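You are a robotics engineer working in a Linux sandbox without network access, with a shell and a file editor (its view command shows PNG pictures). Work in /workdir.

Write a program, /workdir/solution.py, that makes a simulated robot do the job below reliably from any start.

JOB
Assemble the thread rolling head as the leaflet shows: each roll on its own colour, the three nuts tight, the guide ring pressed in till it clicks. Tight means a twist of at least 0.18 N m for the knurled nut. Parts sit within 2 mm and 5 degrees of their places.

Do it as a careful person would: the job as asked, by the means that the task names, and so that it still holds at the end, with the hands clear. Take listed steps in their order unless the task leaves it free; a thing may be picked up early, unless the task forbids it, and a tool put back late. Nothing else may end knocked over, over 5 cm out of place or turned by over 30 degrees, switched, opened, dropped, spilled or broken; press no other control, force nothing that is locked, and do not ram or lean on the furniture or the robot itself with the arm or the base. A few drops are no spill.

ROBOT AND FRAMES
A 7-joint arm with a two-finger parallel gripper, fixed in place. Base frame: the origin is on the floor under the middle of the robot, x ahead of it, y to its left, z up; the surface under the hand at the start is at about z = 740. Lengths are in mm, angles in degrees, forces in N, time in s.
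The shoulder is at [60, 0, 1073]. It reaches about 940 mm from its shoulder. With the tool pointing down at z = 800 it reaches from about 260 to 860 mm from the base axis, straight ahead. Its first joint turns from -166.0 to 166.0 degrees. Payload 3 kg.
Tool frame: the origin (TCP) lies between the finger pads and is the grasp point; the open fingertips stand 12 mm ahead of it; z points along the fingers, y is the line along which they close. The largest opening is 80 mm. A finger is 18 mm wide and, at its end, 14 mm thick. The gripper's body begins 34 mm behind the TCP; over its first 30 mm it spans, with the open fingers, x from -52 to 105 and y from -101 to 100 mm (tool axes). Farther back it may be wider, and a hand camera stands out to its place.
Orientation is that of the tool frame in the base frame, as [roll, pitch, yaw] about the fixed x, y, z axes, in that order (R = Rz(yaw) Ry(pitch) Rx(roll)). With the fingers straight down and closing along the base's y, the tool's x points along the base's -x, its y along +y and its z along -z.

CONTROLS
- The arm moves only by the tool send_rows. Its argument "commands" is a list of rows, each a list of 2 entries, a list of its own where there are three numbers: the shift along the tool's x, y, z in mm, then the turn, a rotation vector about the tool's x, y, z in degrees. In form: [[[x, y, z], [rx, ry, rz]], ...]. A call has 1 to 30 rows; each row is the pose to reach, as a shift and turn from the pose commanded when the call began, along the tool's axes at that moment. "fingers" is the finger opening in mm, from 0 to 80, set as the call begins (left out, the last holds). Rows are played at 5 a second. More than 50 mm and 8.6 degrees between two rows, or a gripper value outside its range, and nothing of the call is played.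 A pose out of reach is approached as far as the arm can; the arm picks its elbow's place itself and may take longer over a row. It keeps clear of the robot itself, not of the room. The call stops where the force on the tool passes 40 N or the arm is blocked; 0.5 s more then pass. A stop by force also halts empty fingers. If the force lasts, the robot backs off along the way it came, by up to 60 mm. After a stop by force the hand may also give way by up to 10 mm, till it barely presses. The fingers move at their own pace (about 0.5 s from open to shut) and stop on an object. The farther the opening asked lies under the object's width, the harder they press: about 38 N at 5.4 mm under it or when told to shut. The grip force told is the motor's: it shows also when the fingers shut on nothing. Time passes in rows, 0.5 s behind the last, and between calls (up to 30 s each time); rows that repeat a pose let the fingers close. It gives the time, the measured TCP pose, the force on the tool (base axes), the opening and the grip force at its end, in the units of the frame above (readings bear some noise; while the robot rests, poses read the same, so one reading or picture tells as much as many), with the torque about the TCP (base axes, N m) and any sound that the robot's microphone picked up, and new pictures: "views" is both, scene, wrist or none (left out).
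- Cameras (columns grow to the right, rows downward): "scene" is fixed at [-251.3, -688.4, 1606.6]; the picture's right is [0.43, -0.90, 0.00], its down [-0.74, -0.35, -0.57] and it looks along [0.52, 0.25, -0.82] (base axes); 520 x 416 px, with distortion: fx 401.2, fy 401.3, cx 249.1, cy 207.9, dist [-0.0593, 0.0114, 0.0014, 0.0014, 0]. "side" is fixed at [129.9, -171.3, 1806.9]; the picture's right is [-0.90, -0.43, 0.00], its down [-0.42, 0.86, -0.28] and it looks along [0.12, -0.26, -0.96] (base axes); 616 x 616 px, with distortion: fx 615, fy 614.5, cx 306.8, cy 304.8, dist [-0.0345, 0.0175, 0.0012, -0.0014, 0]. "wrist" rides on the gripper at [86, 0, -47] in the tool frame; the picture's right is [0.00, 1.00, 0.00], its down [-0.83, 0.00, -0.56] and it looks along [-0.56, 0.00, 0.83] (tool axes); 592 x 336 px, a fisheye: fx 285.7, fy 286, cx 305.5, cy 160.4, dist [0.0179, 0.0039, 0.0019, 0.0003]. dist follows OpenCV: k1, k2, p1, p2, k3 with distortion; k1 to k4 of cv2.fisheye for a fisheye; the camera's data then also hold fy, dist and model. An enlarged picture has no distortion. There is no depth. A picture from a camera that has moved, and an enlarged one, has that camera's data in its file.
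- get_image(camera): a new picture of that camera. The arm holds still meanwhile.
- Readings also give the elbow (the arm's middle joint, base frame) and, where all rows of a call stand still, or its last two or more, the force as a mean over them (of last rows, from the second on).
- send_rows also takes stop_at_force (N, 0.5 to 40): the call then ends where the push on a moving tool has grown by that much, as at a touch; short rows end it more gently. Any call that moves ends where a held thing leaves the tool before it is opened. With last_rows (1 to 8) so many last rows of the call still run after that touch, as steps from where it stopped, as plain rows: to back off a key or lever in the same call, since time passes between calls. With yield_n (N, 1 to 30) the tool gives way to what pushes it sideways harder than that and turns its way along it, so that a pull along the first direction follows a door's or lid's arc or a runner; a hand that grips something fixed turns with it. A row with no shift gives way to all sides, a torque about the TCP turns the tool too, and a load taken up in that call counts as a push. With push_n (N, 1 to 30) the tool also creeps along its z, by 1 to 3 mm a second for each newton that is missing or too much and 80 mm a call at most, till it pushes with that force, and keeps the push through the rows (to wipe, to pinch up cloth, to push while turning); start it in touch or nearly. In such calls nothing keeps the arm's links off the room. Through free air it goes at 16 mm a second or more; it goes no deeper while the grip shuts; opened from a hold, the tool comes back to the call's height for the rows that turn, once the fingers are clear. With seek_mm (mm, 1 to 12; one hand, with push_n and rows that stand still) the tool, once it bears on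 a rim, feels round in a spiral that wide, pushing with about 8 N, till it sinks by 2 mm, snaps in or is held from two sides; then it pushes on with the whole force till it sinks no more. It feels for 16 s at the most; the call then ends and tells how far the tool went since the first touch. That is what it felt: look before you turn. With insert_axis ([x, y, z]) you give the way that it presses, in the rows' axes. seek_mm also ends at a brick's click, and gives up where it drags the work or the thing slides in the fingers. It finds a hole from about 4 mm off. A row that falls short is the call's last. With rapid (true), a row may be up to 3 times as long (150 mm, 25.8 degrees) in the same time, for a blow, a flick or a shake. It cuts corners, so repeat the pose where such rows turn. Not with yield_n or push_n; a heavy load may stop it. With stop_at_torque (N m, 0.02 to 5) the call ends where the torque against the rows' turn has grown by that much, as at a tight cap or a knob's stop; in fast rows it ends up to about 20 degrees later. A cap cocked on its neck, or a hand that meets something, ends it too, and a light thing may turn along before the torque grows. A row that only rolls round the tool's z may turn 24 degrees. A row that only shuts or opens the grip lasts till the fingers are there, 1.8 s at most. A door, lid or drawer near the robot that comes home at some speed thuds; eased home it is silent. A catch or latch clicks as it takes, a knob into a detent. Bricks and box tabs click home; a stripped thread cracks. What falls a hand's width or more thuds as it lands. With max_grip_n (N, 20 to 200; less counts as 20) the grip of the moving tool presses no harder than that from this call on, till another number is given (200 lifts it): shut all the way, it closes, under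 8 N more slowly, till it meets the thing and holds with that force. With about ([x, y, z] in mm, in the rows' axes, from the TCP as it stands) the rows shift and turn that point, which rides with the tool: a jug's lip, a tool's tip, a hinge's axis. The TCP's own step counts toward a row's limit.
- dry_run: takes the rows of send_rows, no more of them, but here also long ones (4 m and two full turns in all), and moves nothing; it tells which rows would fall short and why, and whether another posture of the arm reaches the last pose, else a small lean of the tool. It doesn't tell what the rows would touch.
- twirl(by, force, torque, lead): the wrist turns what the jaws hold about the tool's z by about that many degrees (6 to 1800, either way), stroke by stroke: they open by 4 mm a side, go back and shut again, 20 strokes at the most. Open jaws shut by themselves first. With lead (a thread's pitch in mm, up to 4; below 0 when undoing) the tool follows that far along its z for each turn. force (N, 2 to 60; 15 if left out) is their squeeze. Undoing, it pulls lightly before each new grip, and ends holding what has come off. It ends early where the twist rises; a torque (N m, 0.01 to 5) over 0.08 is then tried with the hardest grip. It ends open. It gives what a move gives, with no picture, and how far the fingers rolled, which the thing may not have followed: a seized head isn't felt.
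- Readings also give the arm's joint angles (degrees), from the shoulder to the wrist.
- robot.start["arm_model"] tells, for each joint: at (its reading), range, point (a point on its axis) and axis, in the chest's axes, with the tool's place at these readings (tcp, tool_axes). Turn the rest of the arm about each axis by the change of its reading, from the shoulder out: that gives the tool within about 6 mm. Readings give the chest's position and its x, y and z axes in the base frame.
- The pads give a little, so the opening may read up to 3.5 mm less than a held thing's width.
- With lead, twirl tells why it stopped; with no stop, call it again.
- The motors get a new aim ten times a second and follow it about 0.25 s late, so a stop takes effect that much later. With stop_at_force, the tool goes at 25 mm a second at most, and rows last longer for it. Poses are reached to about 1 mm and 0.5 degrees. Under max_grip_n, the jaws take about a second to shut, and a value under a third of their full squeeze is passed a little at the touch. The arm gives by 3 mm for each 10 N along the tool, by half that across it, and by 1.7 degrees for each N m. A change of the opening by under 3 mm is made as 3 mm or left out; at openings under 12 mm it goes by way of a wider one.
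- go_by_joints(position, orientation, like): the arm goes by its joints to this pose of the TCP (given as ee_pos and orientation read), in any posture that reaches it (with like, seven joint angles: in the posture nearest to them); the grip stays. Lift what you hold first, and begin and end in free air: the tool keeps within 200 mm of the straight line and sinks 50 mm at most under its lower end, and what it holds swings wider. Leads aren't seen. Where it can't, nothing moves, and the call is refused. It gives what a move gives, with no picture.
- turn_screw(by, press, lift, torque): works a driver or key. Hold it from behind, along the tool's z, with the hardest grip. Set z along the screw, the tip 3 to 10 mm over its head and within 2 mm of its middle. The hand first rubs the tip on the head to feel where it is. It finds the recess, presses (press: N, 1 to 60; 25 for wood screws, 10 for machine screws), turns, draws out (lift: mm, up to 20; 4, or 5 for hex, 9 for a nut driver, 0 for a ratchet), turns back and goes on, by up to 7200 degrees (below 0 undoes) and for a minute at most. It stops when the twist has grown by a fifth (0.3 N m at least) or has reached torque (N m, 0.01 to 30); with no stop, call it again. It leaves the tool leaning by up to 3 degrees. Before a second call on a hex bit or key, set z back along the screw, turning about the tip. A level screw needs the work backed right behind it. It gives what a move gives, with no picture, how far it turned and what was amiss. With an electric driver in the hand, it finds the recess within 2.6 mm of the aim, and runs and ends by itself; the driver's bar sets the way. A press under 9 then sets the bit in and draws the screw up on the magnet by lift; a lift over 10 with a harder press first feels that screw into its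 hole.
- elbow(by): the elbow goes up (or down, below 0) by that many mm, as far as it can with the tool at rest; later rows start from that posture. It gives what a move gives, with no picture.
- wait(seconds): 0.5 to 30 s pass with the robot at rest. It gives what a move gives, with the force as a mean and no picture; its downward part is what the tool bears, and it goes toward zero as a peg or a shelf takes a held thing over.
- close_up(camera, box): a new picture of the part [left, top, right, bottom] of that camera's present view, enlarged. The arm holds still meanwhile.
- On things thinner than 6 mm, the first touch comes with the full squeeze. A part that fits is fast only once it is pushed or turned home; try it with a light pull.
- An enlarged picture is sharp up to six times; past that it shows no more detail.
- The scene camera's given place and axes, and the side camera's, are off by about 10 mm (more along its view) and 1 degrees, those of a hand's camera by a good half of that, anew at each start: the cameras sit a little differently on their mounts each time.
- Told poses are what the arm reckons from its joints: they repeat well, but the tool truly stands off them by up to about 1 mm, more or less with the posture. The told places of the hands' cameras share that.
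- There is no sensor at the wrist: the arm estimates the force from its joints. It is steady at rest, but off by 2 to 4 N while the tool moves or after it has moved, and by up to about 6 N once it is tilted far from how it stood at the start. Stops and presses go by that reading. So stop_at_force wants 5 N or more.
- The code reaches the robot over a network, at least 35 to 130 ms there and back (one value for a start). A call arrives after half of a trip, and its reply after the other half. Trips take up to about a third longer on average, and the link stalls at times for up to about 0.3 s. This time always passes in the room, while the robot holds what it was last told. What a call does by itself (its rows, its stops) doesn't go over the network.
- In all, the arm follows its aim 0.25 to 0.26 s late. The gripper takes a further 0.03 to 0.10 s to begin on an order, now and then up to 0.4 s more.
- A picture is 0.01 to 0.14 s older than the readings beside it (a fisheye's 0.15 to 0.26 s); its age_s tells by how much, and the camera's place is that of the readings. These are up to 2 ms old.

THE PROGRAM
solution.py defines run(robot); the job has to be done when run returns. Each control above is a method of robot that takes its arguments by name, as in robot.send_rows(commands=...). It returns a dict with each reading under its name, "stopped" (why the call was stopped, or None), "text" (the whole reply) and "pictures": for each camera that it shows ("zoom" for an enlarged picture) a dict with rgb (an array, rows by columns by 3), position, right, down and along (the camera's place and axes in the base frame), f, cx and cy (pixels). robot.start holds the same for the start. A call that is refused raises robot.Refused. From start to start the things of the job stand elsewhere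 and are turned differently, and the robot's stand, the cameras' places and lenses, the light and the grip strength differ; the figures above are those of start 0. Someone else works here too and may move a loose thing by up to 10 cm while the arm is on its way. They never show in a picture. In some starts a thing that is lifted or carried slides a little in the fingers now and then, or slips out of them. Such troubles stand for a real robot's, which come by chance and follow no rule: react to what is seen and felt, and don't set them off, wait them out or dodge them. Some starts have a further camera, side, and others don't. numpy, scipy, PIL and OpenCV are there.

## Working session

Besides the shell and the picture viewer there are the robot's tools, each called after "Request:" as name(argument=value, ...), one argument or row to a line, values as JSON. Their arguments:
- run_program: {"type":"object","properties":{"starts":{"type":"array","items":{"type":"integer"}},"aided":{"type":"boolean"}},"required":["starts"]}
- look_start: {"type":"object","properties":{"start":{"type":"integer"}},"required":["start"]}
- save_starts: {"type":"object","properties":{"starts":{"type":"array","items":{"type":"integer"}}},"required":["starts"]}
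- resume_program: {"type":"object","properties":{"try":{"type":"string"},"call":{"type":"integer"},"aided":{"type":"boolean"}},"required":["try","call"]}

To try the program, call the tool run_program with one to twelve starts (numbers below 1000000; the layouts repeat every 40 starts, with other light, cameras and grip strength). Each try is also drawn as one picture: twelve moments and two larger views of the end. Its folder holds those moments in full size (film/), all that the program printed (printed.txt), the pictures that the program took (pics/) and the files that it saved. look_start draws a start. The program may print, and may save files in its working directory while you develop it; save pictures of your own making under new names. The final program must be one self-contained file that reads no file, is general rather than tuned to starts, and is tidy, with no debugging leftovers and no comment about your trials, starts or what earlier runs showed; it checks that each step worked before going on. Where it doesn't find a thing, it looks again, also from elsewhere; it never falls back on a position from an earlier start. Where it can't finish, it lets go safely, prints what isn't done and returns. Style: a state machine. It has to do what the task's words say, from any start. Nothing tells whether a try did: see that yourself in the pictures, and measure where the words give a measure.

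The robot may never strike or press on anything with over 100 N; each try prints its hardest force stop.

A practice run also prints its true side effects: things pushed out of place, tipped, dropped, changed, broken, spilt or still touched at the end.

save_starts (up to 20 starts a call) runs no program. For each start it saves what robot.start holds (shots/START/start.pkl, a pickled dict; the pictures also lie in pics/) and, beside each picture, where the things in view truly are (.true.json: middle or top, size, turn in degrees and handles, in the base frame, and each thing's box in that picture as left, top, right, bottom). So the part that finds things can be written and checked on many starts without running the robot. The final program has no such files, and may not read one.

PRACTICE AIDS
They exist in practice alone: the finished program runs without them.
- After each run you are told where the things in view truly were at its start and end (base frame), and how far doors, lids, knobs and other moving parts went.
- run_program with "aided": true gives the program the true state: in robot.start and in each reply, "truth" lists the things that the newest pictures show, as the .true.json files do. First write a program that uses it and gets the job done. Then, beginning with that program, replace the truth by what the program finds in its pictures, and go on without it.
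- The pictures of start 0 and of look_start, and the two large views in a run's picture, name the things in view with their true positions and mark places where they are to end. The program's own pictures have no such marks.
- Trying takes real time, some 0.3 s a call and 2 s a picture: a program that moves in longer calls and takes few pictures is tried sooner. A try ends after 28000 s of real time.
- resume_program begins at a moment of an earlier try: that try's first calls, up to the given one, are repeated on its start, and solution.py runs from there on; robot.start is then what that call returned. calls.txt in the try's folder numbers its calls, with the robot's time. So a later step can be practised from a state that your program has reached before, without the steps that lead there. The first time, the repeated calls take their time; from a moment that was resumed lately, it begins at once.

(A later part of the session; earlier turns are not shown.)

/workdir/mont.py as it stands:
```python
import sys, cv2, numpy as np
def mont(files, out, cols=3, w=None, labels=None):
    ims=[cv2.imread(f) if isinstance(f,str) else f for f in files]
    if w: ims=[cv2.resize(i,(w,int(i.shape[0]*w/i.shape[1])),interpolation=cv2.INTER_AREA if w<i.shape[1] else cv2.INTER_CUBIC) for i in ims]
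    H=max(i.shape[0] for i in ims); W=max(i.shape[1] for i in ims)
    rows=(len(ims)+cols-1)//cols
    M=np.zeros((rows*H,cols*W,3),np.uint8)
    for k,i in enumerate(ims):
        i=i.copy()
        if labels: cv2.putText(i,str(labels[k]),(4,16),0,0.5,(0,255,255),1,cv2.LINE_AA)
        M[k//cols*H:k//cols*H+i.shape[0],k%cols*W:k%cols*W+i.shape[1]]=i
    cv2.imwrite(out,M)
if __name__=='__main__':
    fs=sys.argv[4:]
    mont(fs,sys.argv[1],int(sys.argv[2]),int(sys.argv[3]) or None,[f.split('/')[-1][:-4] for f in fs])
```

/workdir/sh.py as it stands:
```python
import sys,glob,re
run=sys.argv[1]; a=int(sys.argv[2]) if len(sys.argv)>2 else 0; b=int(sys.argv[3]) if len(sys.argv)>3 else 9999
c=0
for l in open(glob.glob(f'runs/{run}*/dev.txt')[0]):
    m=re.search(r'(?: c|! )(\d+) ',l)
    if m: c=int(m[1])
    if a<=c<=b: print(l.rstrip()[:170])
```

```bash
cd /workdir && sed -n 1,370p src/f_machine.py
```

```text
# ---------------------------------------------------------------- the job

CRUISE_HEIGHT = 195.0   # of the empty hand over the bench
CARRY_HEIGHT = 112.0    # of the hand with a part, away from the head
BERTH = 150.0           # from the head's axis, for parts that are carried past it
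THREAD_PITCH = 1.25
TIGHT_TWIST = 0.24      # N m
STROKE = (165.0, -70.0)     # the headings between which the hand turns a nut
FIRM_TURN = 60.0        # the last turn on a seated nut, long enough for the fingers to slip
RIGHTING_LEAN = 22      # the lean with which a fallen part is taken, to be swung upright
PATIENCE = 100          # states to pass through for one part; a setback counts as several
HEADINGS = np.arange(-90, 181, 10)
LEANS = (0, -10, 10, -20, 16, RIGHTING_LEAN, -25, 26, -30, 32, -35, -40, -47, -54)


@dataclass(eq=False)
class Step:
    """One part to fit: where it is to end, and the level at which it first meets the head."""
    kind: Kind
    seat: np.ndarray
    mouth: float


def leaflet_steps(body):
    def steps(kinds, circle, first, foot, mouth):
        return [Step(kind, body @ pose(polar(circle, first + 120 * i, foot)), body[2, 3] + mouth)
                for i, kind in enumerate(kinds)]

    spindle_top = SPINDLE.height - SEAT_DEPTH
    plate_top = SLEEVE.height + PLATE_THICKNESS
    boss_top = SLEEVE.height + PLATE.height
    return (steps(3 * [SPINDLE], SEAT_CIRCLE, 0, -SEAT_DEPTH, 0)
            + steps(3 * [BUSH], SEAT_CIRCLE, 0, 0, spindle_top)
            + steps(ROLLS, SEAT_CIRCLE, 0, 0, spindle_top)
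            + steps(3 * [SLEEVE], STUD_CIRCLE, 60, 0, STUD_LENGTH)
            + steps([PLATE], 0, 0, SLEEVE.height, STUD_LENGTH)
            + steps(3 * [NUT], STUD_CIRCLE, 60, plate_top, STUD_LENGTH)
            + steps([RING], 0, 0, boss_top - RING.shoulder + 0.3, boss_top))


def ways_past(centre, start, goal):
    """Level ways from start to goal, as places close together: round the centre on either side, or else straight."""
    first, last = bearing(start - centre), bearing(goal - centre)
    leave, enter = (np.degrees(np.arccos(min(BERTH / apart(end, centre), 0.87))) for end in (start, goal))
    sweeps = sorted((wrap(last - first), wrap(last - first) - 360 * np.sign(wrap(last - first))), key=abs)
    arcs = []
    if leave + enter < abs(sweeps[0]) and min(apart(start, centre), apart(goal, centre)) > SEAT_CIRCLE / 2:
        arcs = [centre + polar(BERTH, first + np.sign(sweep) * np.linspace(leave, abs(sweep) - enter, 12))
                for sweep in sweeps if abs(sweep) < 250]
    for arc in arcs + [()]:
        corners = np.array([start, *arc, goal]) * [1, 1, 0]
        marks = along_way(corners)
        steps = np.linspace(0, marks[-1], int(marks[-1] / 25) + 2)
        yield np.array([np.interp(steps, marks, column) for column in corners.T]).T


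@dataclass
class Grasp:
    """A way to take a part: by its wall near the top, or a fallen one by its two ends."""
    part: Part
    heading: float
    lean: float = 0.0
    bank: float = 0.0
    cost: float = 0.0
    by_ends: bool = False
    ahead: float = 0.0      # how far the fingers stand off the part's middle, along the heading

    @cached_property
    def tool(self):
        part, kind = self.part, self.part.kind
        place = part.middle if self.by_ends else apply(part.frame, (kind.height - kind.grip_depth / 2) * Z)
        tips = max(part.top - kind.grip_depth if part.upright or self.by_ends else place[2] - 12, part.bottom + 1.5)
        cos, sin, _ = polar(1, abs(self.lean))
        tool = hand_pose(np.r_[place[:2], tips + FINGERTIP * cos + 9 * sin], self.heading, self.lean, self.bank)
        return shifted(tool, polar(self.ahead, azimuth(place) + self.heading))

    @cached_property
    def span(self):
        """The least opening at which the fingers pass the part."""
        if not self.part.lying:
            return self.part.kind.width
        return 2 * abs(apply(np.linalg.inv(self.tool), self.part.outline)[:, 1]).max()

    def onto(self, part):
        """The same grasp for the part as it has been measured anew."""
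        spin = wrap(bearing(part.frame[:3, 2]) - bearing(self.part.frame[:3, 2])) if part.lying else 0
        return replace(self, part=part, heading=self.heading + spin)

    def hold(self, tool):
        """The part's frame in the tool's, once the pads have turned it square to themselves."""
        part = Part(self.part.kind, np.linalg.inv(tool) @ self.part.frame)
        axis = part.frame[:3, 2]
        spin = Rotation.align_vectors(axis * (Y if self.by_ends else X + Z), axis)[0].as_matrix()
        part = Part(part.kind, swung(part.frame, spin, part.middle - (part.middle @ axis) * axis))
        return shifted(part.frame, -part.middle * Y)


def grasps(part):
    """The ways to take the part; the more that remains to be done after one, the more it costs."""
    if part.lying:
        away = bearing(part.frame[:3, 2]) - azimuth(part.middle)
        other_way = Grasp(part, away, cost=25) if part.kind.collar else Grasp(part.end_for_end(), away)
        square = [Grasp(part, away + 180), other_way]
        if abs(part.tilt - 90) < 16:
            square += [Grasp(part, away + side, cost=60 + abs(ahead), by_ends=True, ahead=ahead)
                       for side in (-90, 90) for ahead in (0, -4, 4, -8, 8)]
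        ways = [replace(way, heading=wrap(way.heading + skew - 45) + 45, cost=way.cost + 2 * abs(skew))
                for way in square for skew in (0, -12, 12, -24, 24)]
    else:
        ways = [Grasp(part, heading) for heading in HEADINGS]
    ideal = 0 if part.upright else RIGHTING_LEAN
    for bank in (0, 6, -6, 12, -12, 18, -18)[:3 if part.kind is PLATE else None]:
        for lean in sorted(LEANS, key=lambda lean: abs(lean - ideal)):
            detour = (8 if part.upright else 25) * bool(lean != ideal or bank) + abs(lean - ideal) / 3 + abs(bank)
            yield from (replace(way, lean=lean, bank=bank, cost=way.cost + detour)
                        for way in ways if -100 <= way.heading <= 190)


class Assembly:
    """The state machine: each state is a method that gives the next state, or None at the end."""

    def __init__(self, robot):
        self.robot = robot
        self.arm = Arm(robot)
        self.overviews = self.overview_pictures()
        self.body = self.bench = None
        self.steps = leaflet_steps(np.eye(4))
        self.doubts = []        # places at which a part could not be taken
        self.part = None        # the part that the hand is after, or holds
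        self.held = None        # its frame in the tool's, while it is held
        self.grasp = None       # the way to take it
        self.opening = 80.0
        self.yaw = self.short = 0   # see plan_fit
        self.begin_step()

    def begin_step(self):
        self.patience = PATIENCE
        self.setbacks = 0
        self.placed = False     # whether the part was felt to go into its place
        self.thread = NUT.rest  # how far a nut still stands over its seat
        self.tight = False

    @property
    def step(self):
        return self.steps[0]

    def run(self):
        state = self.find_head
        while state:
            self.patience -= 1
            try:
                state = state() if self.patience > 0 else self.give_up()
            except (Trouble, self.robot.Refused) as trouble:
                print(f"{state.__name__}: {trouble}")
                self.setbacks += 1
                self.patience -= 4
                state = self.recover if self.steps else self.give_up
        if self.steps:
            print("Not done; still to be fitted:", ", ".join(step.kind.name for step in self.steps))
        else:
            print("The head is assembled.")

    # ------------------------------------------------------------ getting about

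    def travel(self, goal, **options):
        """Goes to the goal over the top of everything on the bench."""
        def waypoint(tool, z):
            radius = apart(tool[:3, 3], SHOULDER)
            inward = polar(np.clip(radius, 360, 740) - radius, azimuth(tool[:3, 3]))
            return shifted(at_height(tool, max(z, tool[2, 3])), inward)

        if self.held is None:
            self.arm.unwind()
        for z in BENCH_Z + CRUISE_HEIGHT + np.arange(0, 150, 30):
            route = [at_height(self.arm.aim, max(z, self.arm.aim[2, 3])), waypoint(self.arm.aim, z),
                     waypoint(goal, z), at_height(goal, max(z, goal[2, 3]))]
            poses = [tool for leg in zip(route, route[1:]) for tool in between(*leg)]
            if not self.bench or min(self.bench.leaflet_gap(apply(tool, HAND)).min() for tool in poses) > 15:
                break
        self.arm.move(*route, goal, **options)

    def convey(self, goal):
        """Takes the held part to the goal: low over the bench and not across the head, where the way is clear."""
        bench, start, centre = self.bench, self.arm.aim, self.body[:3, 3]
        load = np.vstack([HAND, *finger_points(self.arm.width), Part(self.part.kind, self.held).outline])
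        hang = max(tool[2, 3] - apply(tool, load)[:, 2].min() for tool in (start, goal))
        low, high = bench.z + CARRY_HEIGHT, centre[2] + STUD_LENGTH + 25 + hang
        for way in ways_past(centre, start[:3, 3], goal[:3, 3]):
            marks = along_way(way)
            to_head = abs(marks[:, None] - marks[apart(way, centre) < BERTH - 20]).min(1, initial=np.inf)
            way[:, 2] = low + (high - low) * ramp(to_head, 130, 10)
            ends = at_height(start, max(way[0, 2], start[2, 3])), at_height(goal, max(way[-1, 2], goal[2, 3]))
            if all(reachable(tool) and bench.gap(apply(tool, load)).min() > 12 and bench.room(tool, 0)[1] > 12
                   for tool in between(*ends, way[1:-1])):
                print("  convey", round(marks[-1]), round(apart(start[:3, 3], goal[:3, 3])))
                return self.arm.move(*ends, goal, via=way[1:-1])
        print("  convey high")
        return self.travel(goal)

    def rise(self):
        """Goes straight up to the height of travel, or as far as the arm can."""
        with suppress(OutOfReach):
            self.arm.move(at_height(self.arm.aim, max(self.arm.aim[2, 3], BENCH_Z + CRUISE_HEIGHT)))

    def look_at(self, target, heading, span, half, leans=(-20, -10, 0, 10, -30)):
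        """A picture of the target with the first of the leans that is in reach, or None."""
        for lean in leans:
            tool = viewing_pose(target, heading, lean, span)
            if reachable(tool) and not (self.bench and self.bench.room(tool, 80)[1] < 20):
                with suppress(OutOfReach):
                    self.travel(tool, fingers=80)
                    return self.arm.look(target, half)
        return None

    # ------------------------------------------------------------ getting to know the bench

    def overview_pictures(self):
        """The fixed cameras' pictures; after these, new ones with the arm elsewhere."""
        yield from (View(picture) for name, picture in self.robot.start["pictures"].items() if name != "wrist")
        for around in (0, -45, -90, 45, 90):
            yield self.look_at(SHOULDER * [1, 1, 0] + polar(560, around, BENCH_Z), 0, 480, 165)
            yield View(self.robot.get_image(camera="scene")["pictures"]["scene"])

    def find_head(self):
        for view in filter(None, self.overviews):
            self.body = find_body(view, BENCH_Z + FACE_HEIGHT, (-500, -1000), (1000, 1000))
            if self.body is not None:
                return self.calibrate
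        return self.give_up

    def calibrate(self):
        """Measures the head's pose and the hand camera's mount from views of the coloured seats."""
        sightings = []
        for heading, lean, span in ((0, -20, 300), (0, -30, 200), (-90, -10, 190), (0, 5, 200), (100, -10, 190),
                                    (50, -20, 200), (-45, 0, 200), (150, 0, 200)):
            centre = self.body[:3, 3]
            view = self.look_at(centre, heading, span, 130 if span > 250 else 100, (lean,))
            body = view and find_body(view, centre[2], centre - 110, centre + 110)
            if body is not None:
                self.body = body
                pixels = [seat_pixel(view, apply(body, polar(SEAT_CIRCLE, 120 * i)), colour)
                          for i, colour in enumerate(COLOURS)]
                if all(pixel is not None for pixel in pixels):
                    sightings.append((view, self.arm.tool, np.array(pixels)))
            elif view and not sightings:
                break
            if len(sightings) == 5:
                break
        if len(sightings) < 3:
            raise Trouble("the coloured seats are not seen well")
        mount, body, misfit = solve_mount(sightings, self.body)
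        print("  calibration", len(sightings), round(misfit, 2), body[:3, 3].round(1))
        if misfit > 2:
            raise Trouble("the views of the seats disagree")
        self.arm.mount, self.body = mount, body
        self.bench = Bench(body)
        self.steps = leaflet_steps(body)
        return self.survey

    def bench_views(self, rounds):
        """Pictures that cover the bench; each further round takes them from other sides."""
        lookouts = ([(-25, across, 0) for across in (345, 115, -115, -345)],
                    [(70, across, 60) for across in (-460, -230, 0, 230, 460)],
                    [(-110, across, -60) for across in (520, 300, 0, -300, -520)])
        for forward, across, aside in (lookout for index in rounds for lookout in lookouts[index]):
            target = apply(self.body, [forward, across, -FACE_HEIGHT])
            heading = wrap(bearing(self.body[:3, 0]) + 180 - azimuth(target) + aside)
            view = self.look_at(target, np.clip(heading, -90, 150), 430, 160)
            if view:
                yield view

    def survey(self):
        """Maps the bench, until the leaflet and all the parts are seen."""
        views = []
        for index in range(3):
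            views += self.bench_views([index])
            for view in views:
                self.bench.map_ground(view)
            mapped = self.bench.map_fixtures()
            for view in views:
                self.bench.observe(view)
            if mapped and not any(self.missing(kind, self.bench.loose) for kind in KINDS):
                break
        self.bench.loose = [replace(part, checked=True) for part in self.bench.loose]
        self.bench.map_clutter()
        print("  survey", index, mapped, len(self.bench.loose))
        return self.choose

    def doubt(self, part):
        return sum(apart(part.middle, place) < 10 for place in self.doubts)

    def missing(self, kind, parts):
        """Whether the parts hold fewer of this kind than are still needed."""
        return sum(part.kind is kind for part in parts) < sum(step.kind is kind for step in self.steps)

    def at_hand(self):
        """The parts that would do for the present step."""
        return [part for part in self.bench.loose if part.kind is self.step.kind and part.checked]

    def views_round(self, place, headings, half, span=280):
        views = (self.look_at(place, heading, span, half, (0, -10, -20, 10, -30)) for heading in headings)
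        return filter(None, views)

    def inspect(self, place):
        """Looks from three sides whether the part that is needed is at this place on the bench."""
        views = list(islice(self.views_round(place, (0, 75, -75, 35, -35, 150), 100), 3))
        for view in views:
            self.bench.hide_above(view, self.bench.z + BASE_HEIGHT)
        self.take_note(views, [place], 16, 0.4)

    def take_note(self, views, places, reach, least_match):
        """Enters the needed part if the views show it round these places."""
        part = views and locate(self.step.kind, views, places, reach, self.bench.admits)
        if part and part.sureness > least_match:
            self.bench.enter(part)

    def scan_nearby(self, place):
        for view in self.views_round(place, np.roll((0, 120, -80), self.setbacks), 160, 330):
            yield self.bench.observe(view, self.step.kind)

    def scan_head(self):
        views = []
        for view in self.views_round(self.body[:3, 3] - 40 * Z, np.array([-90, 0, 90, 180]) + 20 * (self.setbacks % 3 - 1), 140):
            views.append(view)
            self.bench.observe(deepcopy(view), self.step.kind)
        for level, places in self.bench.ledges():
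            yield
            self.take_note([self.bench.hide_above(deepcopy(view), level) for view in views], places, 22, 0.5)
        yield

    def scan_clutter(self):
        for top in self.bench.clutter:
            places = np.unique(np.round(top / [44, 44, 1]) * [44, 44, 1], axis=0)
            if len(places) < 16:
                yield self.take_note(list(self.views_round(top.mean(0), (0, 75, -75), 130)), places, 22, 0.5)

    def scan_bench(self, rounds):
        for view in self.bench_views(rounds):
            yield self.bench.observe(view, self.step.kind)

    def search(self):
        """Looks for a part that is not where it was thought to be: under the hand, on the head, all over the bench."""
        kind, place, inspected = self.step.kind, at_height(self.arm.tool, self.bench.z)[:3, 3], []
        scans = [self.scan_nearby(place), self.scan_head()][::-1 if apart(place, self.body[:3, 3]) < BERTH - 20 else 1]
        for _ in chain([None], *scans, self.scan_bench([0]), self.scan_clutter(), self.scan_bench([1, 2])):
            guesses = [part for part in self.bench.loose if part.kind is kind and not part.checked]
            for guess in sorted(guesses, key=lambda part: -part.sureness):
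                self.bench.forget(guess)
                if self.missing(kind, self.at_hand()) and not any(apart(guess.middle, seen) < 12 for seen in inspected):
                    inspected.append(guess.middle)
                    self.inspect(guess.frame[:3, 3])
            if not self.missing(kind, self.at_hand()):
                return self.choose
        if self.at_hand():
            return self.choose
        self.patience -= PATIENCE // 3
        raise Trouble(f"no {kind.name} is seen")

    # ------------------------------------------------------------ picking up

    def choose(self):
        if not self.at_hand():
            return self.search
        self.part = min(self.at_hand(),
                        key=lambda part: (self.doubt(part), not part.upright, apart(part.middle, self.body[:3, 3])))
        return self.approach

    def plan_grasp(self, bench):
        """The cheapest grasp, and the opening for it, that leaves room round the hand; or None."""
        best, plan = -np.inf, None
```

```bash
cd /workdir && sed -n 371,720p src/f_machine.py
```

```text
        favourite = (20, 130, -70)[self.doubt(self.part) % 3]
        for grasp in grasps(self.part):
            if 46 - grasp.cost < best or not all(reachable(shifted(grasp.tool, rise * Z)) for rise in (0, 100, 170)):
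                continue
            for slack in (16, 9, 5):
                opening = grasp.span + slack
                if opening > 80 or bench.height_over(grasp.tool, opening) < 0:
                    continue
                fingers, hand = bench.room(grasp.tool, opening, self.part)
                merit = (3 * min(fingers, 6) + min(hand, 20) - 20 * max(5 - hand, 0) + slack / 2 - grasp.cost
                         - abs(grasp.heading - favourite) / (60 if favourite == 20 else 12))
                if fingers > 0.5 and hand > 2 and merit > best:
                    best, plan = merit, (grasp, opening)
        return plan

    def make_room(self):
        """Turns to the loose part that is most in the way of the hand, to move it off."""
        plan = self.plan_grasp(self.bench.with_only())
        if plan is None:
            raise Trouble(f"there is no room to take the {self.part.kind.name}")
        grasp, opening = plan
        self.part = min((part for part in self.bench.loose if part is not self.part),
                        key=lambda part: min(self.bench.with_only(part).room(grasp.tool, opening)))
        self.patience -= 4
        return self.approach

    def approach(self):
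        """Goes over the part and measures from close by where it is."""
        bench, kind = self.bench, self.part.kind
        plan = self.plan_grasp(bench)
        if plan is None:
            return self.make_room
        grasp, self.opening = plan
        part = grasp.part
        self.travel(at_height(grasp.tool, part.top + FINGERTIP + 40), fingers=self.opening)
        view = self.arm.look(part.middle, 165 if kind is PLATE else 130)
        edges = Edges(view)
        if part.upright:
            match, frame = edges.fit_standing(kind, part.frame)
        else:
            spins = (turn(Z, angle) for angle in range(-12, 13, 4))
            match, frame = edges.fit_fallen(kind, [swung(part.frame, spin, part.middle) for spin in spins])
        print(f"  near {match:.2f}", (frame - part.frame)[:2, 3].round(1), round(grasp.heading), grasp.lean, grasp.bank, round(part.tilt))
        if match < (0.3 if part.upright else 0.24):
            raise Trouble(f"the {kind.name} is not where it was")
        bench.forget(self.part)
        bench.observe(view)
        self.part = Part(kind, frame)
        bench.enter(self.part)
        self.grasp = grasp.onto(self.part)
        return self.grip if min(bench.room(self.grasp.tool, self.opening, self.part)) > -0.5 else self.approach

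    def grip(self):
        arm, part, tool = self.arm, self.part, self.grasp.tool
        arm.move(at_height(tool, part.top + FINGERTIP + 12))
        if arm.lower(arm.aim[2, 3] - tool[2, 3], 10, 4):
            raise Trouble("the fingers met something")
        arm.fingers(0)
        if not arm.grips(part.kind.height if self.grasp.by_ends else part.kind.width):
            raise Trouble(f"the fingers do not hold the {part.kind.name}")
        self.held = self.grasp.hold(arm.tool)
        self.bench.forget(part)
        return self.carry if self.ready_to_fit() else self.relay

    def holding(self):
        return self.held is not None and self.arm.shut and self.arm.width > 9

    def ready_to_fit(self):
        """Whether the held part is the one that is needed, and stands upright under an upright hand."""
        return self.part.kind is self.step.kind and angle_between(self.held[:3, 2], -Z) < 5

    def plan_lean(self):
        """The lean, and the tool's height, that set the held part down most nearly upright."""
        options = []
        hand = np.vstack([HAND, *finger_points(self.opening)])
        for lean in sorted(range(-70, 41), key=abs):
            tool = pose(np.zeros(3), hand_axes(0, lean))
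            part = Part(self.part.kind, tool @ self.held)
            drop = max(part.bottom - apply(tool, hand)[:, 2].min() + 1.5, 0)
            rest = 90 * round(part.tilt / 90)
            rank = drop > 3.5 or abs(part.tilt - rest) > 22, rest, round(abs(part.tilt - rest))
            options.append((rank, lean, drop - part.bottom))
        return min(options, key=lambda option: option[0])[1:]

    def plan_place(self):
        """The tool's pose for putting the held part on the nearest open place in easy reach."""
        bench = self.bench
        lean, height = self.plan_lean()
        for spot in bench.open_places(self.part.kind.extent, self.arm.tool[:3, 3]):
            for heading in (0, 40, -40):
                tool = hand_pose(spot + height * Z, heading, lean)
                again = Grasp(Part(self.part.kind, pose(spot)), heading).tool
                if all(reachable(at_height(goal, BENCH_Z + CRUISE_HEIGHT)) and reachable(goal)
                       and min(bench.room(goal, self.opening)) > 12 for goal in (tool, again)):
                    return tool
        raise Trouble("there is no free place on the bench")

    def set_down(self):
        """Puts the held part down; gives the place on the bench under it."""
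        arm, tool = self.arm, self.plan_place()
        print("  set down", round(angle_between(tool[:3, 2], -Z)), tool[:3, 3].round(), round(heading_of(tool)))
        self.convey(shifted(tool, 20 * Z))
        arm.lower(20.5, 7, 1.5)
        place = at_height(tool @ self.held, self.bench.z)[:3, 3]
        self.held = None
        arm.fingers(self.opening)
        arm.move(shifted(arm.aim, 45 * Z))
        return place

    def relay(self):
        """Sets down a part that was in the way, or that the upright hand could not take as it lay."""
        place = self.set_down()
        self.part = Part(self.part.kind, pose(place), checked=self.part.upright)
        self.bench.enter(self.part)
        if self.part.kind is not self.step.kind:
            return self.choose
        return self.approach if self.part.checked else self.search

    # ------------------------------------------------------------ fitting

    def seated_tool(self, yaw):
        """The tool pose at which the held part sits in its place, turned there by yaw."""
        return self.step.seat @ pose(np.zeros(3), turn(Z, yaw)) @ np.linalg.inv(self.held)

    def plan_fit(self):
        """Chooses the turn of the part in its place, and how far short of it the fingers have to let go."""
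        kind = self.part.kind
        best = -np.inf
        for yaw in range(0, 360, 120 if kind is PLATE else 5):
            tool = self.seated_tool(yaw)
            heading = heading_of(tool)
            if not (-100 <= heading <= 190 and reachable(tool)):
                continue
            for short in range(0, 20, 2):
                fingers, hand = self.bench.room(shifted(tool, short * Z), kind.width + 5)
                merit = min(fingers, 6) + min(hand, 15) / 3 - short - abs(heading - 20) / 60
                if kind is PLATE or fingers > 1 and hand > 5:
                    if merit > best:
                        best, self.yaw, self.short = merit, yaw, short
                    break
        if best == -np.inf:
            raise Trouble(f"there is no room to fit the {kind.name}")

    def over_seat(self, height, heading):
        """The upright hand over the part's place, at this height over the body's face."""
        return hand_pose(np.r_[self.step.seat[:2, 3], self.body[2, 3] + height], heading)

    def over_mouth(self, gap):
        return shifted(self.seated_tool(self.yaw), (self.step.mouth + gap - self.step.seat[2, 3]) * Z)

    def carry(self):
        self.plan_fit()
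        self.convey(self.over_mouth(self.body[2, 3] + STUD_LENGTH + 25 - self.step.mouth))
        return self.align

    def measure_hold(self):
        """Looks how the part lies in the fingers now."""
        arm, kind = self.arm, self.part.kind
        if not self.holding():
            raise Trouble(f"the {kind.name} has slipped out")
        frame = arm.tool @ self.held
        edges = Edges(arm.look(frame[:3, 3], 165 if kind is PLATE else 100 if kind.radius > 15 else 75))
        x, y, z = arm.tool[:3, :3].T
        spins = (Z,) if kind is PLATE else ()
        _, found = edges.search(kind, [frame], (np.cross(y, Z),), 2.5)
        match, found = edges.refine(kind, found, (np.cross(y, Z), y), spins)
        tilted = [swung(shifted(frame, -drop * Z), turn(y, tilt), arm.tool[:3, 3])
                  for tilt in range(-15, 16, 3) for drop in (2, 13)]
        _, slid = edges.search(kind, tilted, (np.cross(y, Z), Z), 6)
        slid_match, slid = edges.refine(kind, slid, (x, y, z), (y, *spins))
        self.report(edges, kind, frame, found, match)
        self.report(edges, kind, frame, slid, slid_match)
        if slid_match > match + 0.08:
            match, found = slid_match, slid
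        if match < 0.3:
            raise Trouble(f"the {kind.name} is not seen in the fingers")
        self.held = np.linalg.inv(arm.tool) @ found

    def align(self):
        self.measure_hold()
        self.plan_fit()
        self.arm.move(self.over_mouth(15), self.over_mouth(3))
        return self.insert

    def insert(self):
        """Lowers the part into its place, feeling for the way in where it stops short."""
        arm, kind = self.arm, self.part.kind
        stop = self.seated_tool(self.yaw)[2, 3] + self.short + kind.rest
        arm.clicked = False
        arm.lower(arm.tool[2, 3] - stop + (0 if self.short else 1.5), 8)
        print("  left", round(arm.tool[2, 3] - stop, 1), arm.reply["force"], "short", self.short)
        if self.holding() and arm.tool[2, 3] - stop > 1.5:
            arm.feel_in(4, 10)
            print("  seek left", round(arm.tool[2, 3] - stop, 1), arm.reply["force"], arm.reply["text"].split("\n")[-1])
        if self.holding() and arm.tool[2, 3] > (stop + self.over_mouth(0)[2, 3]) / 2:
            raise Trouble(f"the {kind.name} does not go in")
        self.placed, self.held = self.holding() and arm.tool[2, 3] - stop < 1.6, None
        arm.fingers(kind.width + 4)
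        return self.tighten if kind is NUT else self.withdraw

    def withdraw(self):
        self.arm.move(at_height(self.arm.aim, self.body[2, 3] + 100))
        return self.press if self.step.kind is RING and not self.arm.clicked else self.check

    def regrip_nut(self, height):
        """Takes the nut anew, at this height over its seat, with the wrist wound back for a stroke."""
        arm = self.arm
        place = apply(self.step.seat, (height + NUT.height - NUT.grip_depth + FINGERTIP) * Z)
        stopped = arm.play(3 * [arm.aim] + [hand_pose(place, heading_of(arm.aim))], fingers=NUT.width + 8)
        if stopped or arm.roll(heading_of(arm.aim) - STROKE[0] - 8, 23) or arm.roll(8, 8):
            raise Trouble("the hand met something at the nut")
        arm.fingers(0)
        if not arm.grips(NUT.width):
            raise Trouble("the nut is not on its stud")

    def turn_nut(self, degrees, pace, **options):
        """Turns the nut, following its thread; gives the reason for a stop and the angle turned."""
        before = heading_of(self.arm.aim)
        stopped = self.arm.roll(degrees, pace, np.clip(self.thread, 0, THREAD_PITCH * degrees / 360), **options)
        turned = before - heading_of(self.arm.aim)
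        self.thread -= THREAD_PITCH * turned / 360
        print("  stroke", round(turned), round(self.thread, 2), self.arm.reply["moment"], self.arm.reply["force"], self.arm.width, stopped and stopped[:90])
        return stopped, turned

    def tighten(self):
        """Runs the nut down; it is tight once the twist is met at once and the fingers have slipped on it."""
        stroke = STROKE[0] - STROKE[1]
        while self.thread > -3:
            self.regrip_nut(max(self.thread, 0))
            if self.thread > 0.5 + THREAD_PITCH * stroke / 360:
                self.turn_nut(stroke, 23, stop_at_torque=1.5 * TIGHT_TWIST)
            else:
                stopped, turned = self.turn_nut(stroke - FIRM_TURN, 8, stop_at_torque=TIGHT_TWIST)
                _, slipped = self.turn_nut(FIRM_TURN, 3)
                self.tight = bool(stopped) and turned < 45 and slipped > FIRM_TURN / 2 and self.thread < 0
                if self.tight:
                    self.arm.fingers(NUT.width + 8)
                    return self.withdraw
            self.patience -= 1
            if self.patience < 0:
                break
        raise Trouble("the nut does not get tight")

    def press(self):
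        """Presses the ring home with the fingertips, harder and harder until it clicks."""
        arm = self.arm
        over = apply(self.step.seat, (RING.height + FINGERTIP + 14) * Z)
        arm.move(hand_pose(over, heading_of(arm.aim)), fingers=16)
        if not arm.lower(17, 7, 1.5):
            raise Trouble("the ring is not in the plate")
        contact = arm.aim
        for squeeze in np.arange(6, 24, 1.5):
            stopped = arm.play([halfway(arm.aim, shifted(contact, -squeeze * Z), share) for share in (0.33, 0.67, 1)])
            print("  press", round(arm.tool[2, 3] - over[2] + 14, 1), arm.reply["force"], arm.clicked)
            if stopped or arm.clicked or np.linalg.norm(arm.reply["force"]) > 36:
                break
        arm.move(shifted(contact, 10 * Z), at_height(contact, self.body[2, 3] + 100))
        arm.fingers(60)
        if not arm.clicked:
            raise Trouble("the ring does not click")
        return self.check

    def height_in_place(self):
        """How far the part stands over its seat, or None where it is not seen there."""
        kind, seat = self.step.kind, self.step.seat
        view = self.arm.look(apply(seat, kind.height * Z), 130 if kind is PLATE else 70)
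        self.bench.hide_above(view, seat[2, 3] + kind.height)
        match, found = Edges(view).fit_seated(kind, seat)
        print(f"  check {match:.2f}", (found[:3, 3] - seat[:3, 3]).round(1))
        return found[2, 3] - seat[2, 3] if match > 0.4 else None

    def check(self):
        """Looks whether the part is in its place, from a second side if need be."""
        arm, step = self.arm, self.step
        height = self.height_in_place()
        if height is None or abs(height) > 2.5:
            arm.move(self.over_seat(115, 110 if heading_of(arm.aim) < 50 else -10), fingers=80)
            height = self.height_in_place()
        if height is None and not self.placed:
            print(f"check: the {step.kind.name} is not in its place")
            self.thread = NUT.rest
            return self.search
        height = height or 0.0
        self.part = Part(step.kind, shifted(step.seat, height * Z))
        if step.kind is RING and not arm.clicked:
            return self.press
        if step.kind is NUT and (height > 2.5 or not self.tight):
            self.thread = max(self.thread, min(height, NUT.rest))
            return self.resume_nut
        if height > 2.5:
            print(f"check: the {step.kind.name} stands {height:.0f} mm too high")
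            self.placed = False
            self.bench.enter(self.part)
            return self.approach
        self.bench.fitted.append(Part(step.kind, step.seat))
        self.steps.pop(0)
        self.begin_step()
        return self.choose if self.steps else self.finish

    def resume_nut(self):
        """Goes back to a nut that stands on its stud but is not yet tight."""
        arm = self.arm
        grasp = Grasp(Part(NUT, shifted(self.step.seat, max(self.thread, 0) * Z)), heading_of(arm.aim))
        arm.move(shifted(grasp.tool, 15 * Z), fingers=NUT.width + 8)
        if arm.lower(15, 10, 4):
            raise Trouble("the fingers met something")
        return self.tighten

    # ------------------------------------------------------------ setbacks and endings

    def let_go(self):
        """Opens the fingers a little if they are shut, and rises clear."""
        if self.arm.shut:
            self.arm.fingers(self.arm.width + 8)
        self.held = None
        self.rise()

    def recover(self):
        """Gets the hand clear after a setback and decides how to go on."""
        if self.bench is None:
            return self.find_head
        if self.holding():
            self.rise()
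            self.arm.unwind()
            return self.carry if self.ready_to_fit() and self.setbacks % 2 else self.relay
        at_seat = apart(self.arm.tool[:3, 3], self.step.seat[:3, 3]) < 25
        self.let_go()
        if self.part in self.bench.loose:
            self.doubts.append(self.part.middle)
            self.bench.forget(self.part)
        if at_seat:
            self.travel(self.over_seat(100, heading_of(self.arm.aim)), fingers=60)
            return self.check
        return self.search

    def give_up(self):
        """Puts down what the hand holds and gets it clear."""
        with suppress(Trouble, self.robot.Refused):
            if self.holding():
                self.set_down()
        with suppress(Trouble, self.robot.Refused):
            self.let_go()

    def finish(self):
        self.rise()


def run(robot):
    Assembly(robot).run()
```

```bash
cd /workdir && ls runs | tail -12; python3 sh.py 025_start128 255 400 | cut -c1-170 | head -150
```

```text
023_start96
023_start97
023_start98
024_start88
025_start121
025_start124
025_start126
025_start128
025_start130
025_start132
025_start134
025_start137
choose c262 t575 roll spindle
  near 0.59 [ 0.  -0.3] 20 0 0 0
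  convey 519 267
DROP 15 roll spindle h113 []
align: the roll spindle has slipped out
recover c273 t596 roll spindle
  check 0.15 [-0.5  0.4  5.1]
  check 0.16 [1.5 2.  5.4]
check: the roll spindle is not in its place
search c279 t603 roll spindle
  locate (0.61, [556.0, 213.0, 747.0], 90)
choose c298 t651 roll spindle
make_room c298 t651 roll spindle
make_room: there is no room to take the roll spindle
recover c298 t651 roll spindle
search c299 t658 roll spindle
  locate (0.64, [555.0, 213.0, 748.0], 90)
choose c308 t676 roll spindle
make_room c308 t676 roll spindle
make_room: there is no room to take the roll spindle
recover c308 t676 roll spindle
search c309 t683 roll spindle
  locate (0.64, [555.0, 213.0, 747.0], 90)
choose c318 t701 roll spindle
make_room c318 t701 roll spindle
make_room: there is no room to take the roll spindle
recover c318 t701 roll spindle
search c319 t708 roll spindle
  locate (0.63, [556.0, 213.0, 747.0], 90)
choose c331 t736 roll spindle
make_room c331 t736 roll spindle
make_room: there is no room to take the roll spindle
recover c331 t736 roll spindle
search c332 t743 roll spindle
  locate (0.57, [556.0, 213.0, 747.0], 90)
choose c341 t761 roll spindle
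make_room c341 t761 roll spindle
make_room: there is no room to take the roll spindle
recover c341 t761 roll spindle
search c342 t768 roll spindle
  locate (0.63, [555.0, 213.0, 748.0], 90)
choose c355 t792 roll spindle
make_room c355 t792 roll spindle
make_room: there is no room to take the roll spindle
recover c355 t792 roll spindle
search c356 t799 roll spindle
  locate (0.6, [556.0, 213.0, 748.0], 89)
choose c371 t834 roll spindle
make_room c371 t834 roll spindle
make_room: there is no room to take the roll spindle
recover c371 t834 roll spindle
search c372 t840 roll spindle
  locate (0.63, [555.0, 213.0, 747.0], 90)
choose c381 t858 roll spindle
make_room c381 t858 roll spindle
make_room: there is no room to take the roll spindle
recover c381 t858 roll spindle
search c382 t865 roll spindle
  locate (0.6, [555.0, 213.0, 748.0], 90)
choose c399 t903 roll spindle
Not done; still to be fitted: roll spindle, bronze bush, bronze bush, bronze bush, red thread roll, blue thread roll, yellow thread roll, spacer sleeve, spacer sleeve, sp
END steps left 15
```

```bash
cd /workdir && cat t_v.py sh.py t_room.py src/x_drop.py; ls runs/025_start128 runs/025_start128/film
```

```text
"""t_v.py RUN call [call...] : montage of the logged views at/after these calls"""
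from lib import *
L=load(sys.argv[1]); ims=[]
for c in map(int,sys.argv[2:]):
    d=[d for d in L['views'] if d['call']>=c][0]; v=view_of(d); im=bgr(v)
    cv2.putText(im,f"{d['call']} {d['state']}",(5,20),0,0.7,(0,255,255),2); ims.append(cv2.resize(im,(480,480),interpolation=cv2.INTER_AREA))
while len(ims)%min(3,len(ims)): ims.append(ims[0]*0)
n=min(3,len(ims))
cv2.imwrite('v/a.png',np.vstack([np.hstack(ims[i:i+n]) for i in range(0,len(ims),n)]))
import sys,glob,re
run=sys.argv[1]; a=int(sys.argv[2]) if len(sys.argv)>2 else 0; b=int(sys.argv[3]) if len(sys.argv)>3 else 9999
c=0
for l in open(glob.glob(f'runs/{run}*/dev.txt')[0]):
    m=re.search(r'(?: c|! )(\d+) ',l)
    if m: c=int(m[1])
    if a<=c<=b: print(l.rstrip()[:170])
from lib import *
def why(m,n=12):
    out=[]; t=time.time()
    for g in grasps(m.part):
        o=g.span+9
        rc=all(reachable(shifted(g.tool,r*Z)) for r in (0,100,170)); h=m.bench.height_over(g.tool,o); f,hd=m.bench.room(g.tool,o,m.part)
        out.append((min(h,f-0.5,hd-5,0 if rc else -20),round(g.heading),g.lean,g.bank,g.by_ends,round(g.cost),rc,round(h,1),round(f,1),round(hd,1)))
    out.sort(key=lambda x:-x[0]); print(len(out),time.time()-t)
    for o in out[:n]: print(o[1:])
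if __name__=='__main__':
    L=load(sys.argv[1]); m=machine(L,'approach',int(sys.argv[2]),int(sys.argv[3]))
    print(m.part.middle,m.part.tilt,'head dir',wrap(bearing(m.body[:3,3]-m.part.middle)-azimuth(m.part.middle)),'axis',wrap(bearing(m.part.frame[:3,2])-azimuth(m.part.middle)))
    why(m)
# dev: lets parts fall on purpose along the carrying route, to practise the recovery
DROP_P = 0.5
_rng = {}
_carry, _give_up = Assembly.carry, Assembly.give_up


class _Stop(Exception):
    pass


def carry(self):
    rng = _rng.setdefault('g', np.random.default_rng(int(abs(self.body[:2, 3]).sum() * 100)))
    n = len(self.steps)
    if n in _rng:
        return _carry(self)
    _rng[n] = 1
    if rng.random() > DROP_P:
        return _carry(self)
    poses = []
    def fake(ps, **o):
        poses.extend(ps)
        raise _Stop
    self.arm.play = fake
    try:
        _carry(self)
    except _Stop:
        pass
    finally:
        del self.arm.play
    ok = [i for i, p in enumerate(poses[:-3]) if p[2, 3] > BENCH_Z + 70 and apart(p[:3, 3], self.body[:3, 3]) > 95]
    if not ok:
        return _carry(self)
    k = ok[int(rng.integers(len(ok)))]
    self.arm.play(poses[:k + 1])
    self.arm.play(poses[k + 1:k + 4], fingers=self.arm.width + 8)
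    self.robot.wait(seconds=1.5)
    kind = self.part.kind
    known = [p.middle for p in self.bench.loose + self.bench.fitted if p.kind is kind]
    things = self.robot.get_image(camera='scene').get('truth') or []
    cand = [t for t in things if t['name'].split()[-1] == kind.name.split()[-1] and (kind not in ROLLS or kind.name.split()[0] in t['name'])
            and all(np.linalg.norm(np.array(t['centre']) - k) > 6 for k in known)]
    _rng.setdefault('log', []).append((len(self.robot.calls), kind.name, cand))
    print('DROP', n, kind.name, 'h%.0f' % (poses[k][2, 3] - BENCH_Z),
          [(round(apart(np.array(t['centre']), poses[k][:3, 3])), round(apart(np.array(t['centre']), self.body[:3, 3])), round(t['centre'][2]), t.get('tilt')) for t in cand])
    self.arm.shut = True
    self.arm.play(poses[k + 4:] + poses[-1:], fingers=0)
    return self.align


Assembly.carry = carry
runs/025_start128:
calls.txt
dev.txt
film
film.png
log.pkl
pics
printed.txt
solution.py

runs/025_start128/film:
00_0s.png
01_44s.png
02_65s.png
03_104s.png
04_150s.png
05_211s.png
06_271s.png
07_384s.png
08_537s.png
09_698s.png
10_776s.png
11_905s.png
```

```bash
cd /workdir && python3 t_v.py 025_start128 282 286 290 294 296 298 && python3 t_room.py 025_start128 15 1
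```

```text
[607.06 116.94 748.06] 89.99999999999999 head dir 72.60930225481854 axis 133.9164452594631
3430 8.538651466369629
(-46, 22, 0, False, 0, True, np.float64(0.5), np.float64(20.3), np.float64(16.0))
(-58, 22, 0, False, 24, True, np.float64(0.5), np.float64(11.3), np.float64(13.3))
(-34, 22, 0, False, 24, True, np.float64(0.5), np.float64(14.2), np.float64(22.0))
(-70, 22, 0, False, 48, True, np.float64(0.5), np.float64(7.0), np.float64(9.4))
(-22, 22, 0, False, 48, True, np.float64(0.5), np.float64(11.6), np.float64(27.3))
(134, 22, 0, False, 0, True, np.float64(0.5), np.float64(29.0), np.float64(20.4))
(122, 22, 0, False, 24, True, np.float64(0.5), np.float64(25.9), np.float64(31.8))
(146, 22, 0, False, 24, True, np.float64(0.5), np.float64(21.5), np.float64(17.4))
(110, 22, 0, False, 48, True, np.float64(0.5), np.float64(27.6), np.float64(31.4))
(158, 22, 0, False, 48, True, np.float64(0.5), np.float64(14.5), np.float64(16.1))
(44, 22, 0, True, 60, True, np.float64(0.5), np.float64(41.8), np.float64(26.8))
(32, 22, 0, True, 84, True, np.float64(0.5), np.float64(35.7), np.float64(26.8))
```

View /workdir/v/a.png

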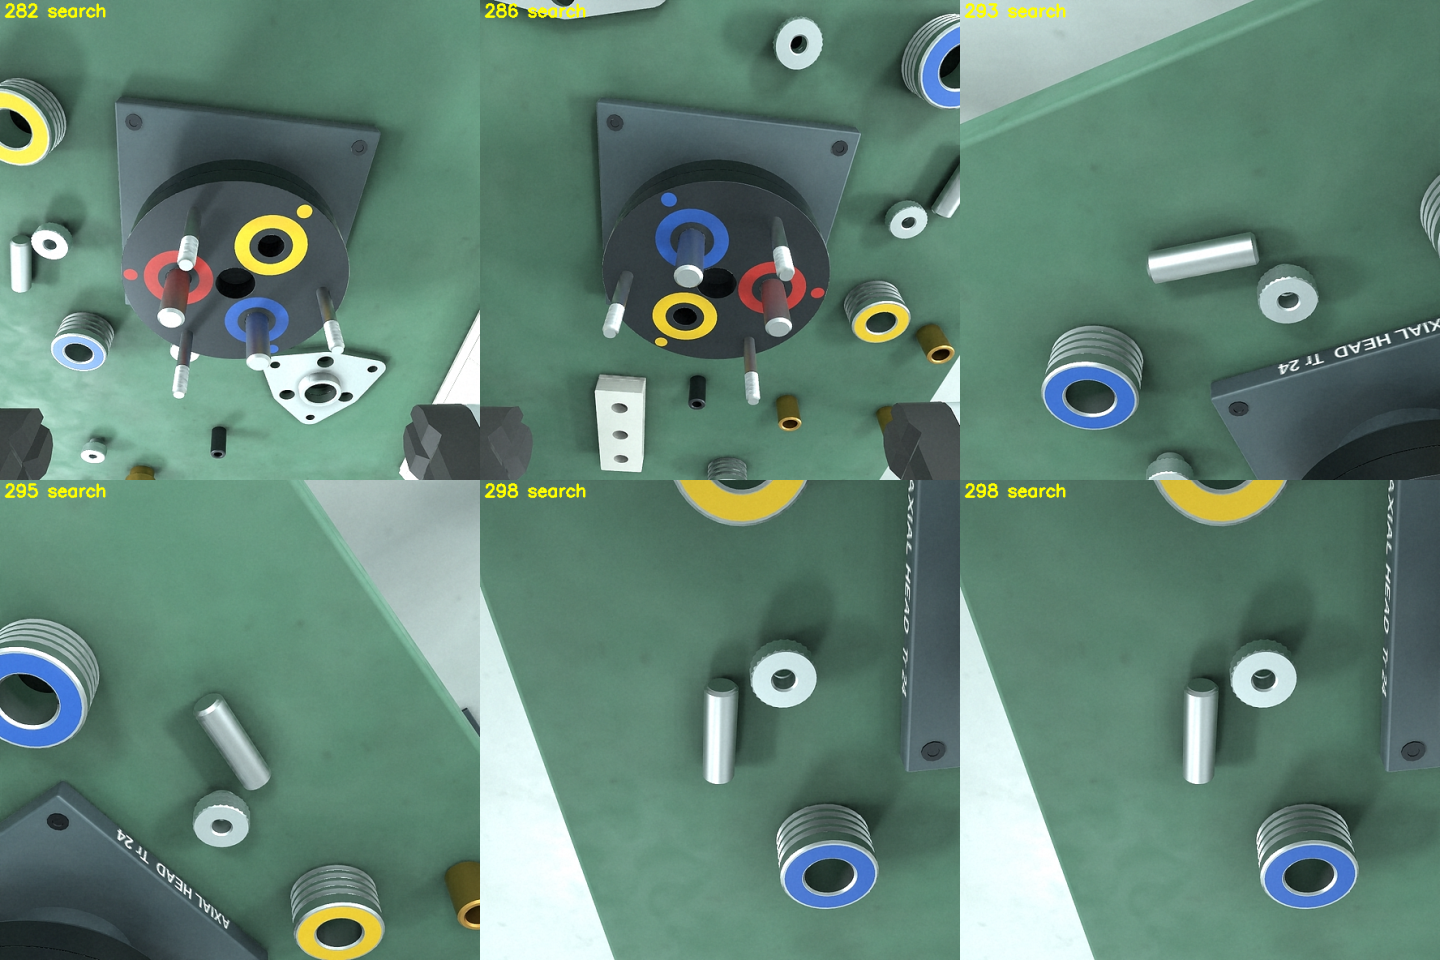

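```bash
cd /workdir && cat lib.py | sed -n 1,200p; for n in 2 3; do python3 t_room.py 025_start128 15 $n; done
```

```text
import pickle,sys,time,json,glob,build
exec(build.src)
np.set_printoptions(suppress=True,linewidth=170,precision=2)
from mont import mont
def overlay(v,kind,frame,size=None,px=450,label=None):
    p,t=facing_edges(kind,frame,v); uv=v.project(apply(frame,p))
    c=(uv.min(0)+uv.max(0))/2 if len(uv) else v.centre; h=size or (int(np.abs(uv-c).max()*1.15+12) if len(uv) else 200)
    k=px/(2*h); M=np.array([[k,0,px/2-k*c[0]],[0,k,px/2-k*c[1]]])
    im=cv2.warpAffine(v.rgb.astype(np.uint8)[...,::-1].copy(),M,(px,px),flags=cv2.INTER_CUBIC)
    for q in uv@M[:,:2].T+M[:,2]: cv2.circle(im,tuple(np.round(q*16).astype(int)),16,(255,0,255),-1,cv2.LINE_AA,4)
    if label: cv2.putText(im,label,(3,14),0,0.42,(0,255,255),1,cv2.LINE_AA)
    return im
def truth(s): return json.load(open(f'shots/{s}/pics/000_scene.true.json'))['things']
KN={k.name:k for k in KINDS}
def load(run): return pickle.load(open(glob.glob(f'/workdir/runs/{run}*/log.pkl')[0],'rb'))
def view_of(d):
    v=View(dict(rgb=cv2.imdecode(d['png'],1),f=d['f'],cx=d['c'][0],cy=d['c'][1]),d['position'],d['axes'])
    for f in finger_points(d['width']): v.hide(apply(d['tool'],f),4)
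    return v
def bgr(v): return v.rgb.astype(np.uint8)[...,::-1].copy()
def dots(im,v,kind,frame,col=(255,0,255)):
    p,t=facing_edges(kind,frame,v)
    for q in v.project(apply(frame,p)): cv2.circle(im,tuple(np.round(q*16).astype(int)),18,col,-1,cv2.LINE_AA,4)
    return im
exec(open('/workdir/src/z_dev.py').read().replace('def run(robot)','def dev_run(robot)').replace('Assembly.report = report',''))
class Fake:
    Refused=Exception
    start=dict(pictures=dict(wrist={}),ee_pos=[0,0,0],orientation=[0,0,0],grip_width=80)
def machine(L,state,left=None,nth=0,call=None):
    c,name,n,blob=[s for s in L['snaps'] if s[1]==state and left in (None,s[2]) and (call is None or s[0]>=call)][nth]
    m=Assembly(Fake); restore(m,blob)
    r=[x[3] for x in L['calls'][:c] if 'ee_pos' in x[3]]
    if r: m.arm.note(r[-1])
    return m
[620.46 125.71 764.56] 0.00011459347208369784 head dir 75.08746060369225 axis -12.642144088485821
2744 6.655965328216553
(-90, 0, 0, False, 0, True, np.float64(27.0), np.float64(28.0), np.float64(27.0))
(-80, 0, 0, False, 0, True, np.float64(27.0), np.float64(23.9), np.float64(27.0))
(-70, 0, 0, False, 0, True, np.float64(27.0), np.float64(20.4), np.float64(27.0))
(-60, 0, 0, False, 0, True, np.float64(27.0), np.float64(17.9), np.float64(27.0))
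(-50, 0, 0, False, 0, True, np.float64(27.0), np.float64(16.6), np.float64(27.0))
(-40, 0, 0, False, 0, True, np.float64(27.0), np.float64(16.6), np.float64(27.0))
(-30, 0, 0, False, 0, True, np.float64(27.0), np.float64(17.8), np.float64(27.0))
(-20, 0, 0, False, 0, True, np.float64(27.0), np.float64(17.7), np.float64(27.0))
(-10, 0, 0, False, 0, True, np.float64(27.0), np.float64(16.5), np.float64(27.0))
(0, 0, 0, False, 0, True, np.float64(27.0), np.float64(16.7), np.float64(27.0))
(10, 0, 0, False, 0, True, np.float64(27.0), np.float64(18.2), np.float64(27.0))
(20, 0, 0, False, 0, True, np.float64(27.0), np.float64(20.9), np.float64(27.0))
[555.51 212.87 747.33] 90.00368020888612 head dir 40.08113177769857 axis -77.36473905335096
4312 10.695642471313477
(103, 22, 0, False, 0, True, np.float64(-0.2), np.float64(14.6), np.float64(12.6))
(91, 22, 0, False, 24, True, np.float64(-0.2), np.float64(8.3), np.float64(12.6))
(79, 22, 0, False, 48, True, np.float64(-0.2), np.float64(1.0), np.float64(12.6))
(25, 22, 0, True, 84, True, np.float64(-0.2), np.float64(3.3), np.float64(26.5))
(37, 22, 0, True, 108, True, np.float64(-0.2), np.float64(9.8), np.float64(23.3))
(13, 22, 0, True, 64, True, np.float64(-0.2), np.float64(1.0), np.float64(19.8))
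(25, 22, 0, True, 88, True, np.float64(-0.2), np.float64(7.3), np.float64(28.0))
(37, 22, 0, True, 112, True, np.float64(-0.2), np.float64(13.6), np.float64(25.3))
(37, 22, 0, True, 112, True, np.float64(-0.2), np.float64(6.2), np.float64(21.8))
(13, 22, 0, True, 68, True, np.float64(-0.2), np.float64(5.0), np.float64(21.4))
(25, 22, 0, True, 92, True, np.float64(-0.2), np.float64(11.3), np.float64(29.9))
(37, 22, 0, True, 116, True, np.float64(-0.2), np.float64(16.8), np.float64(26.2))
```

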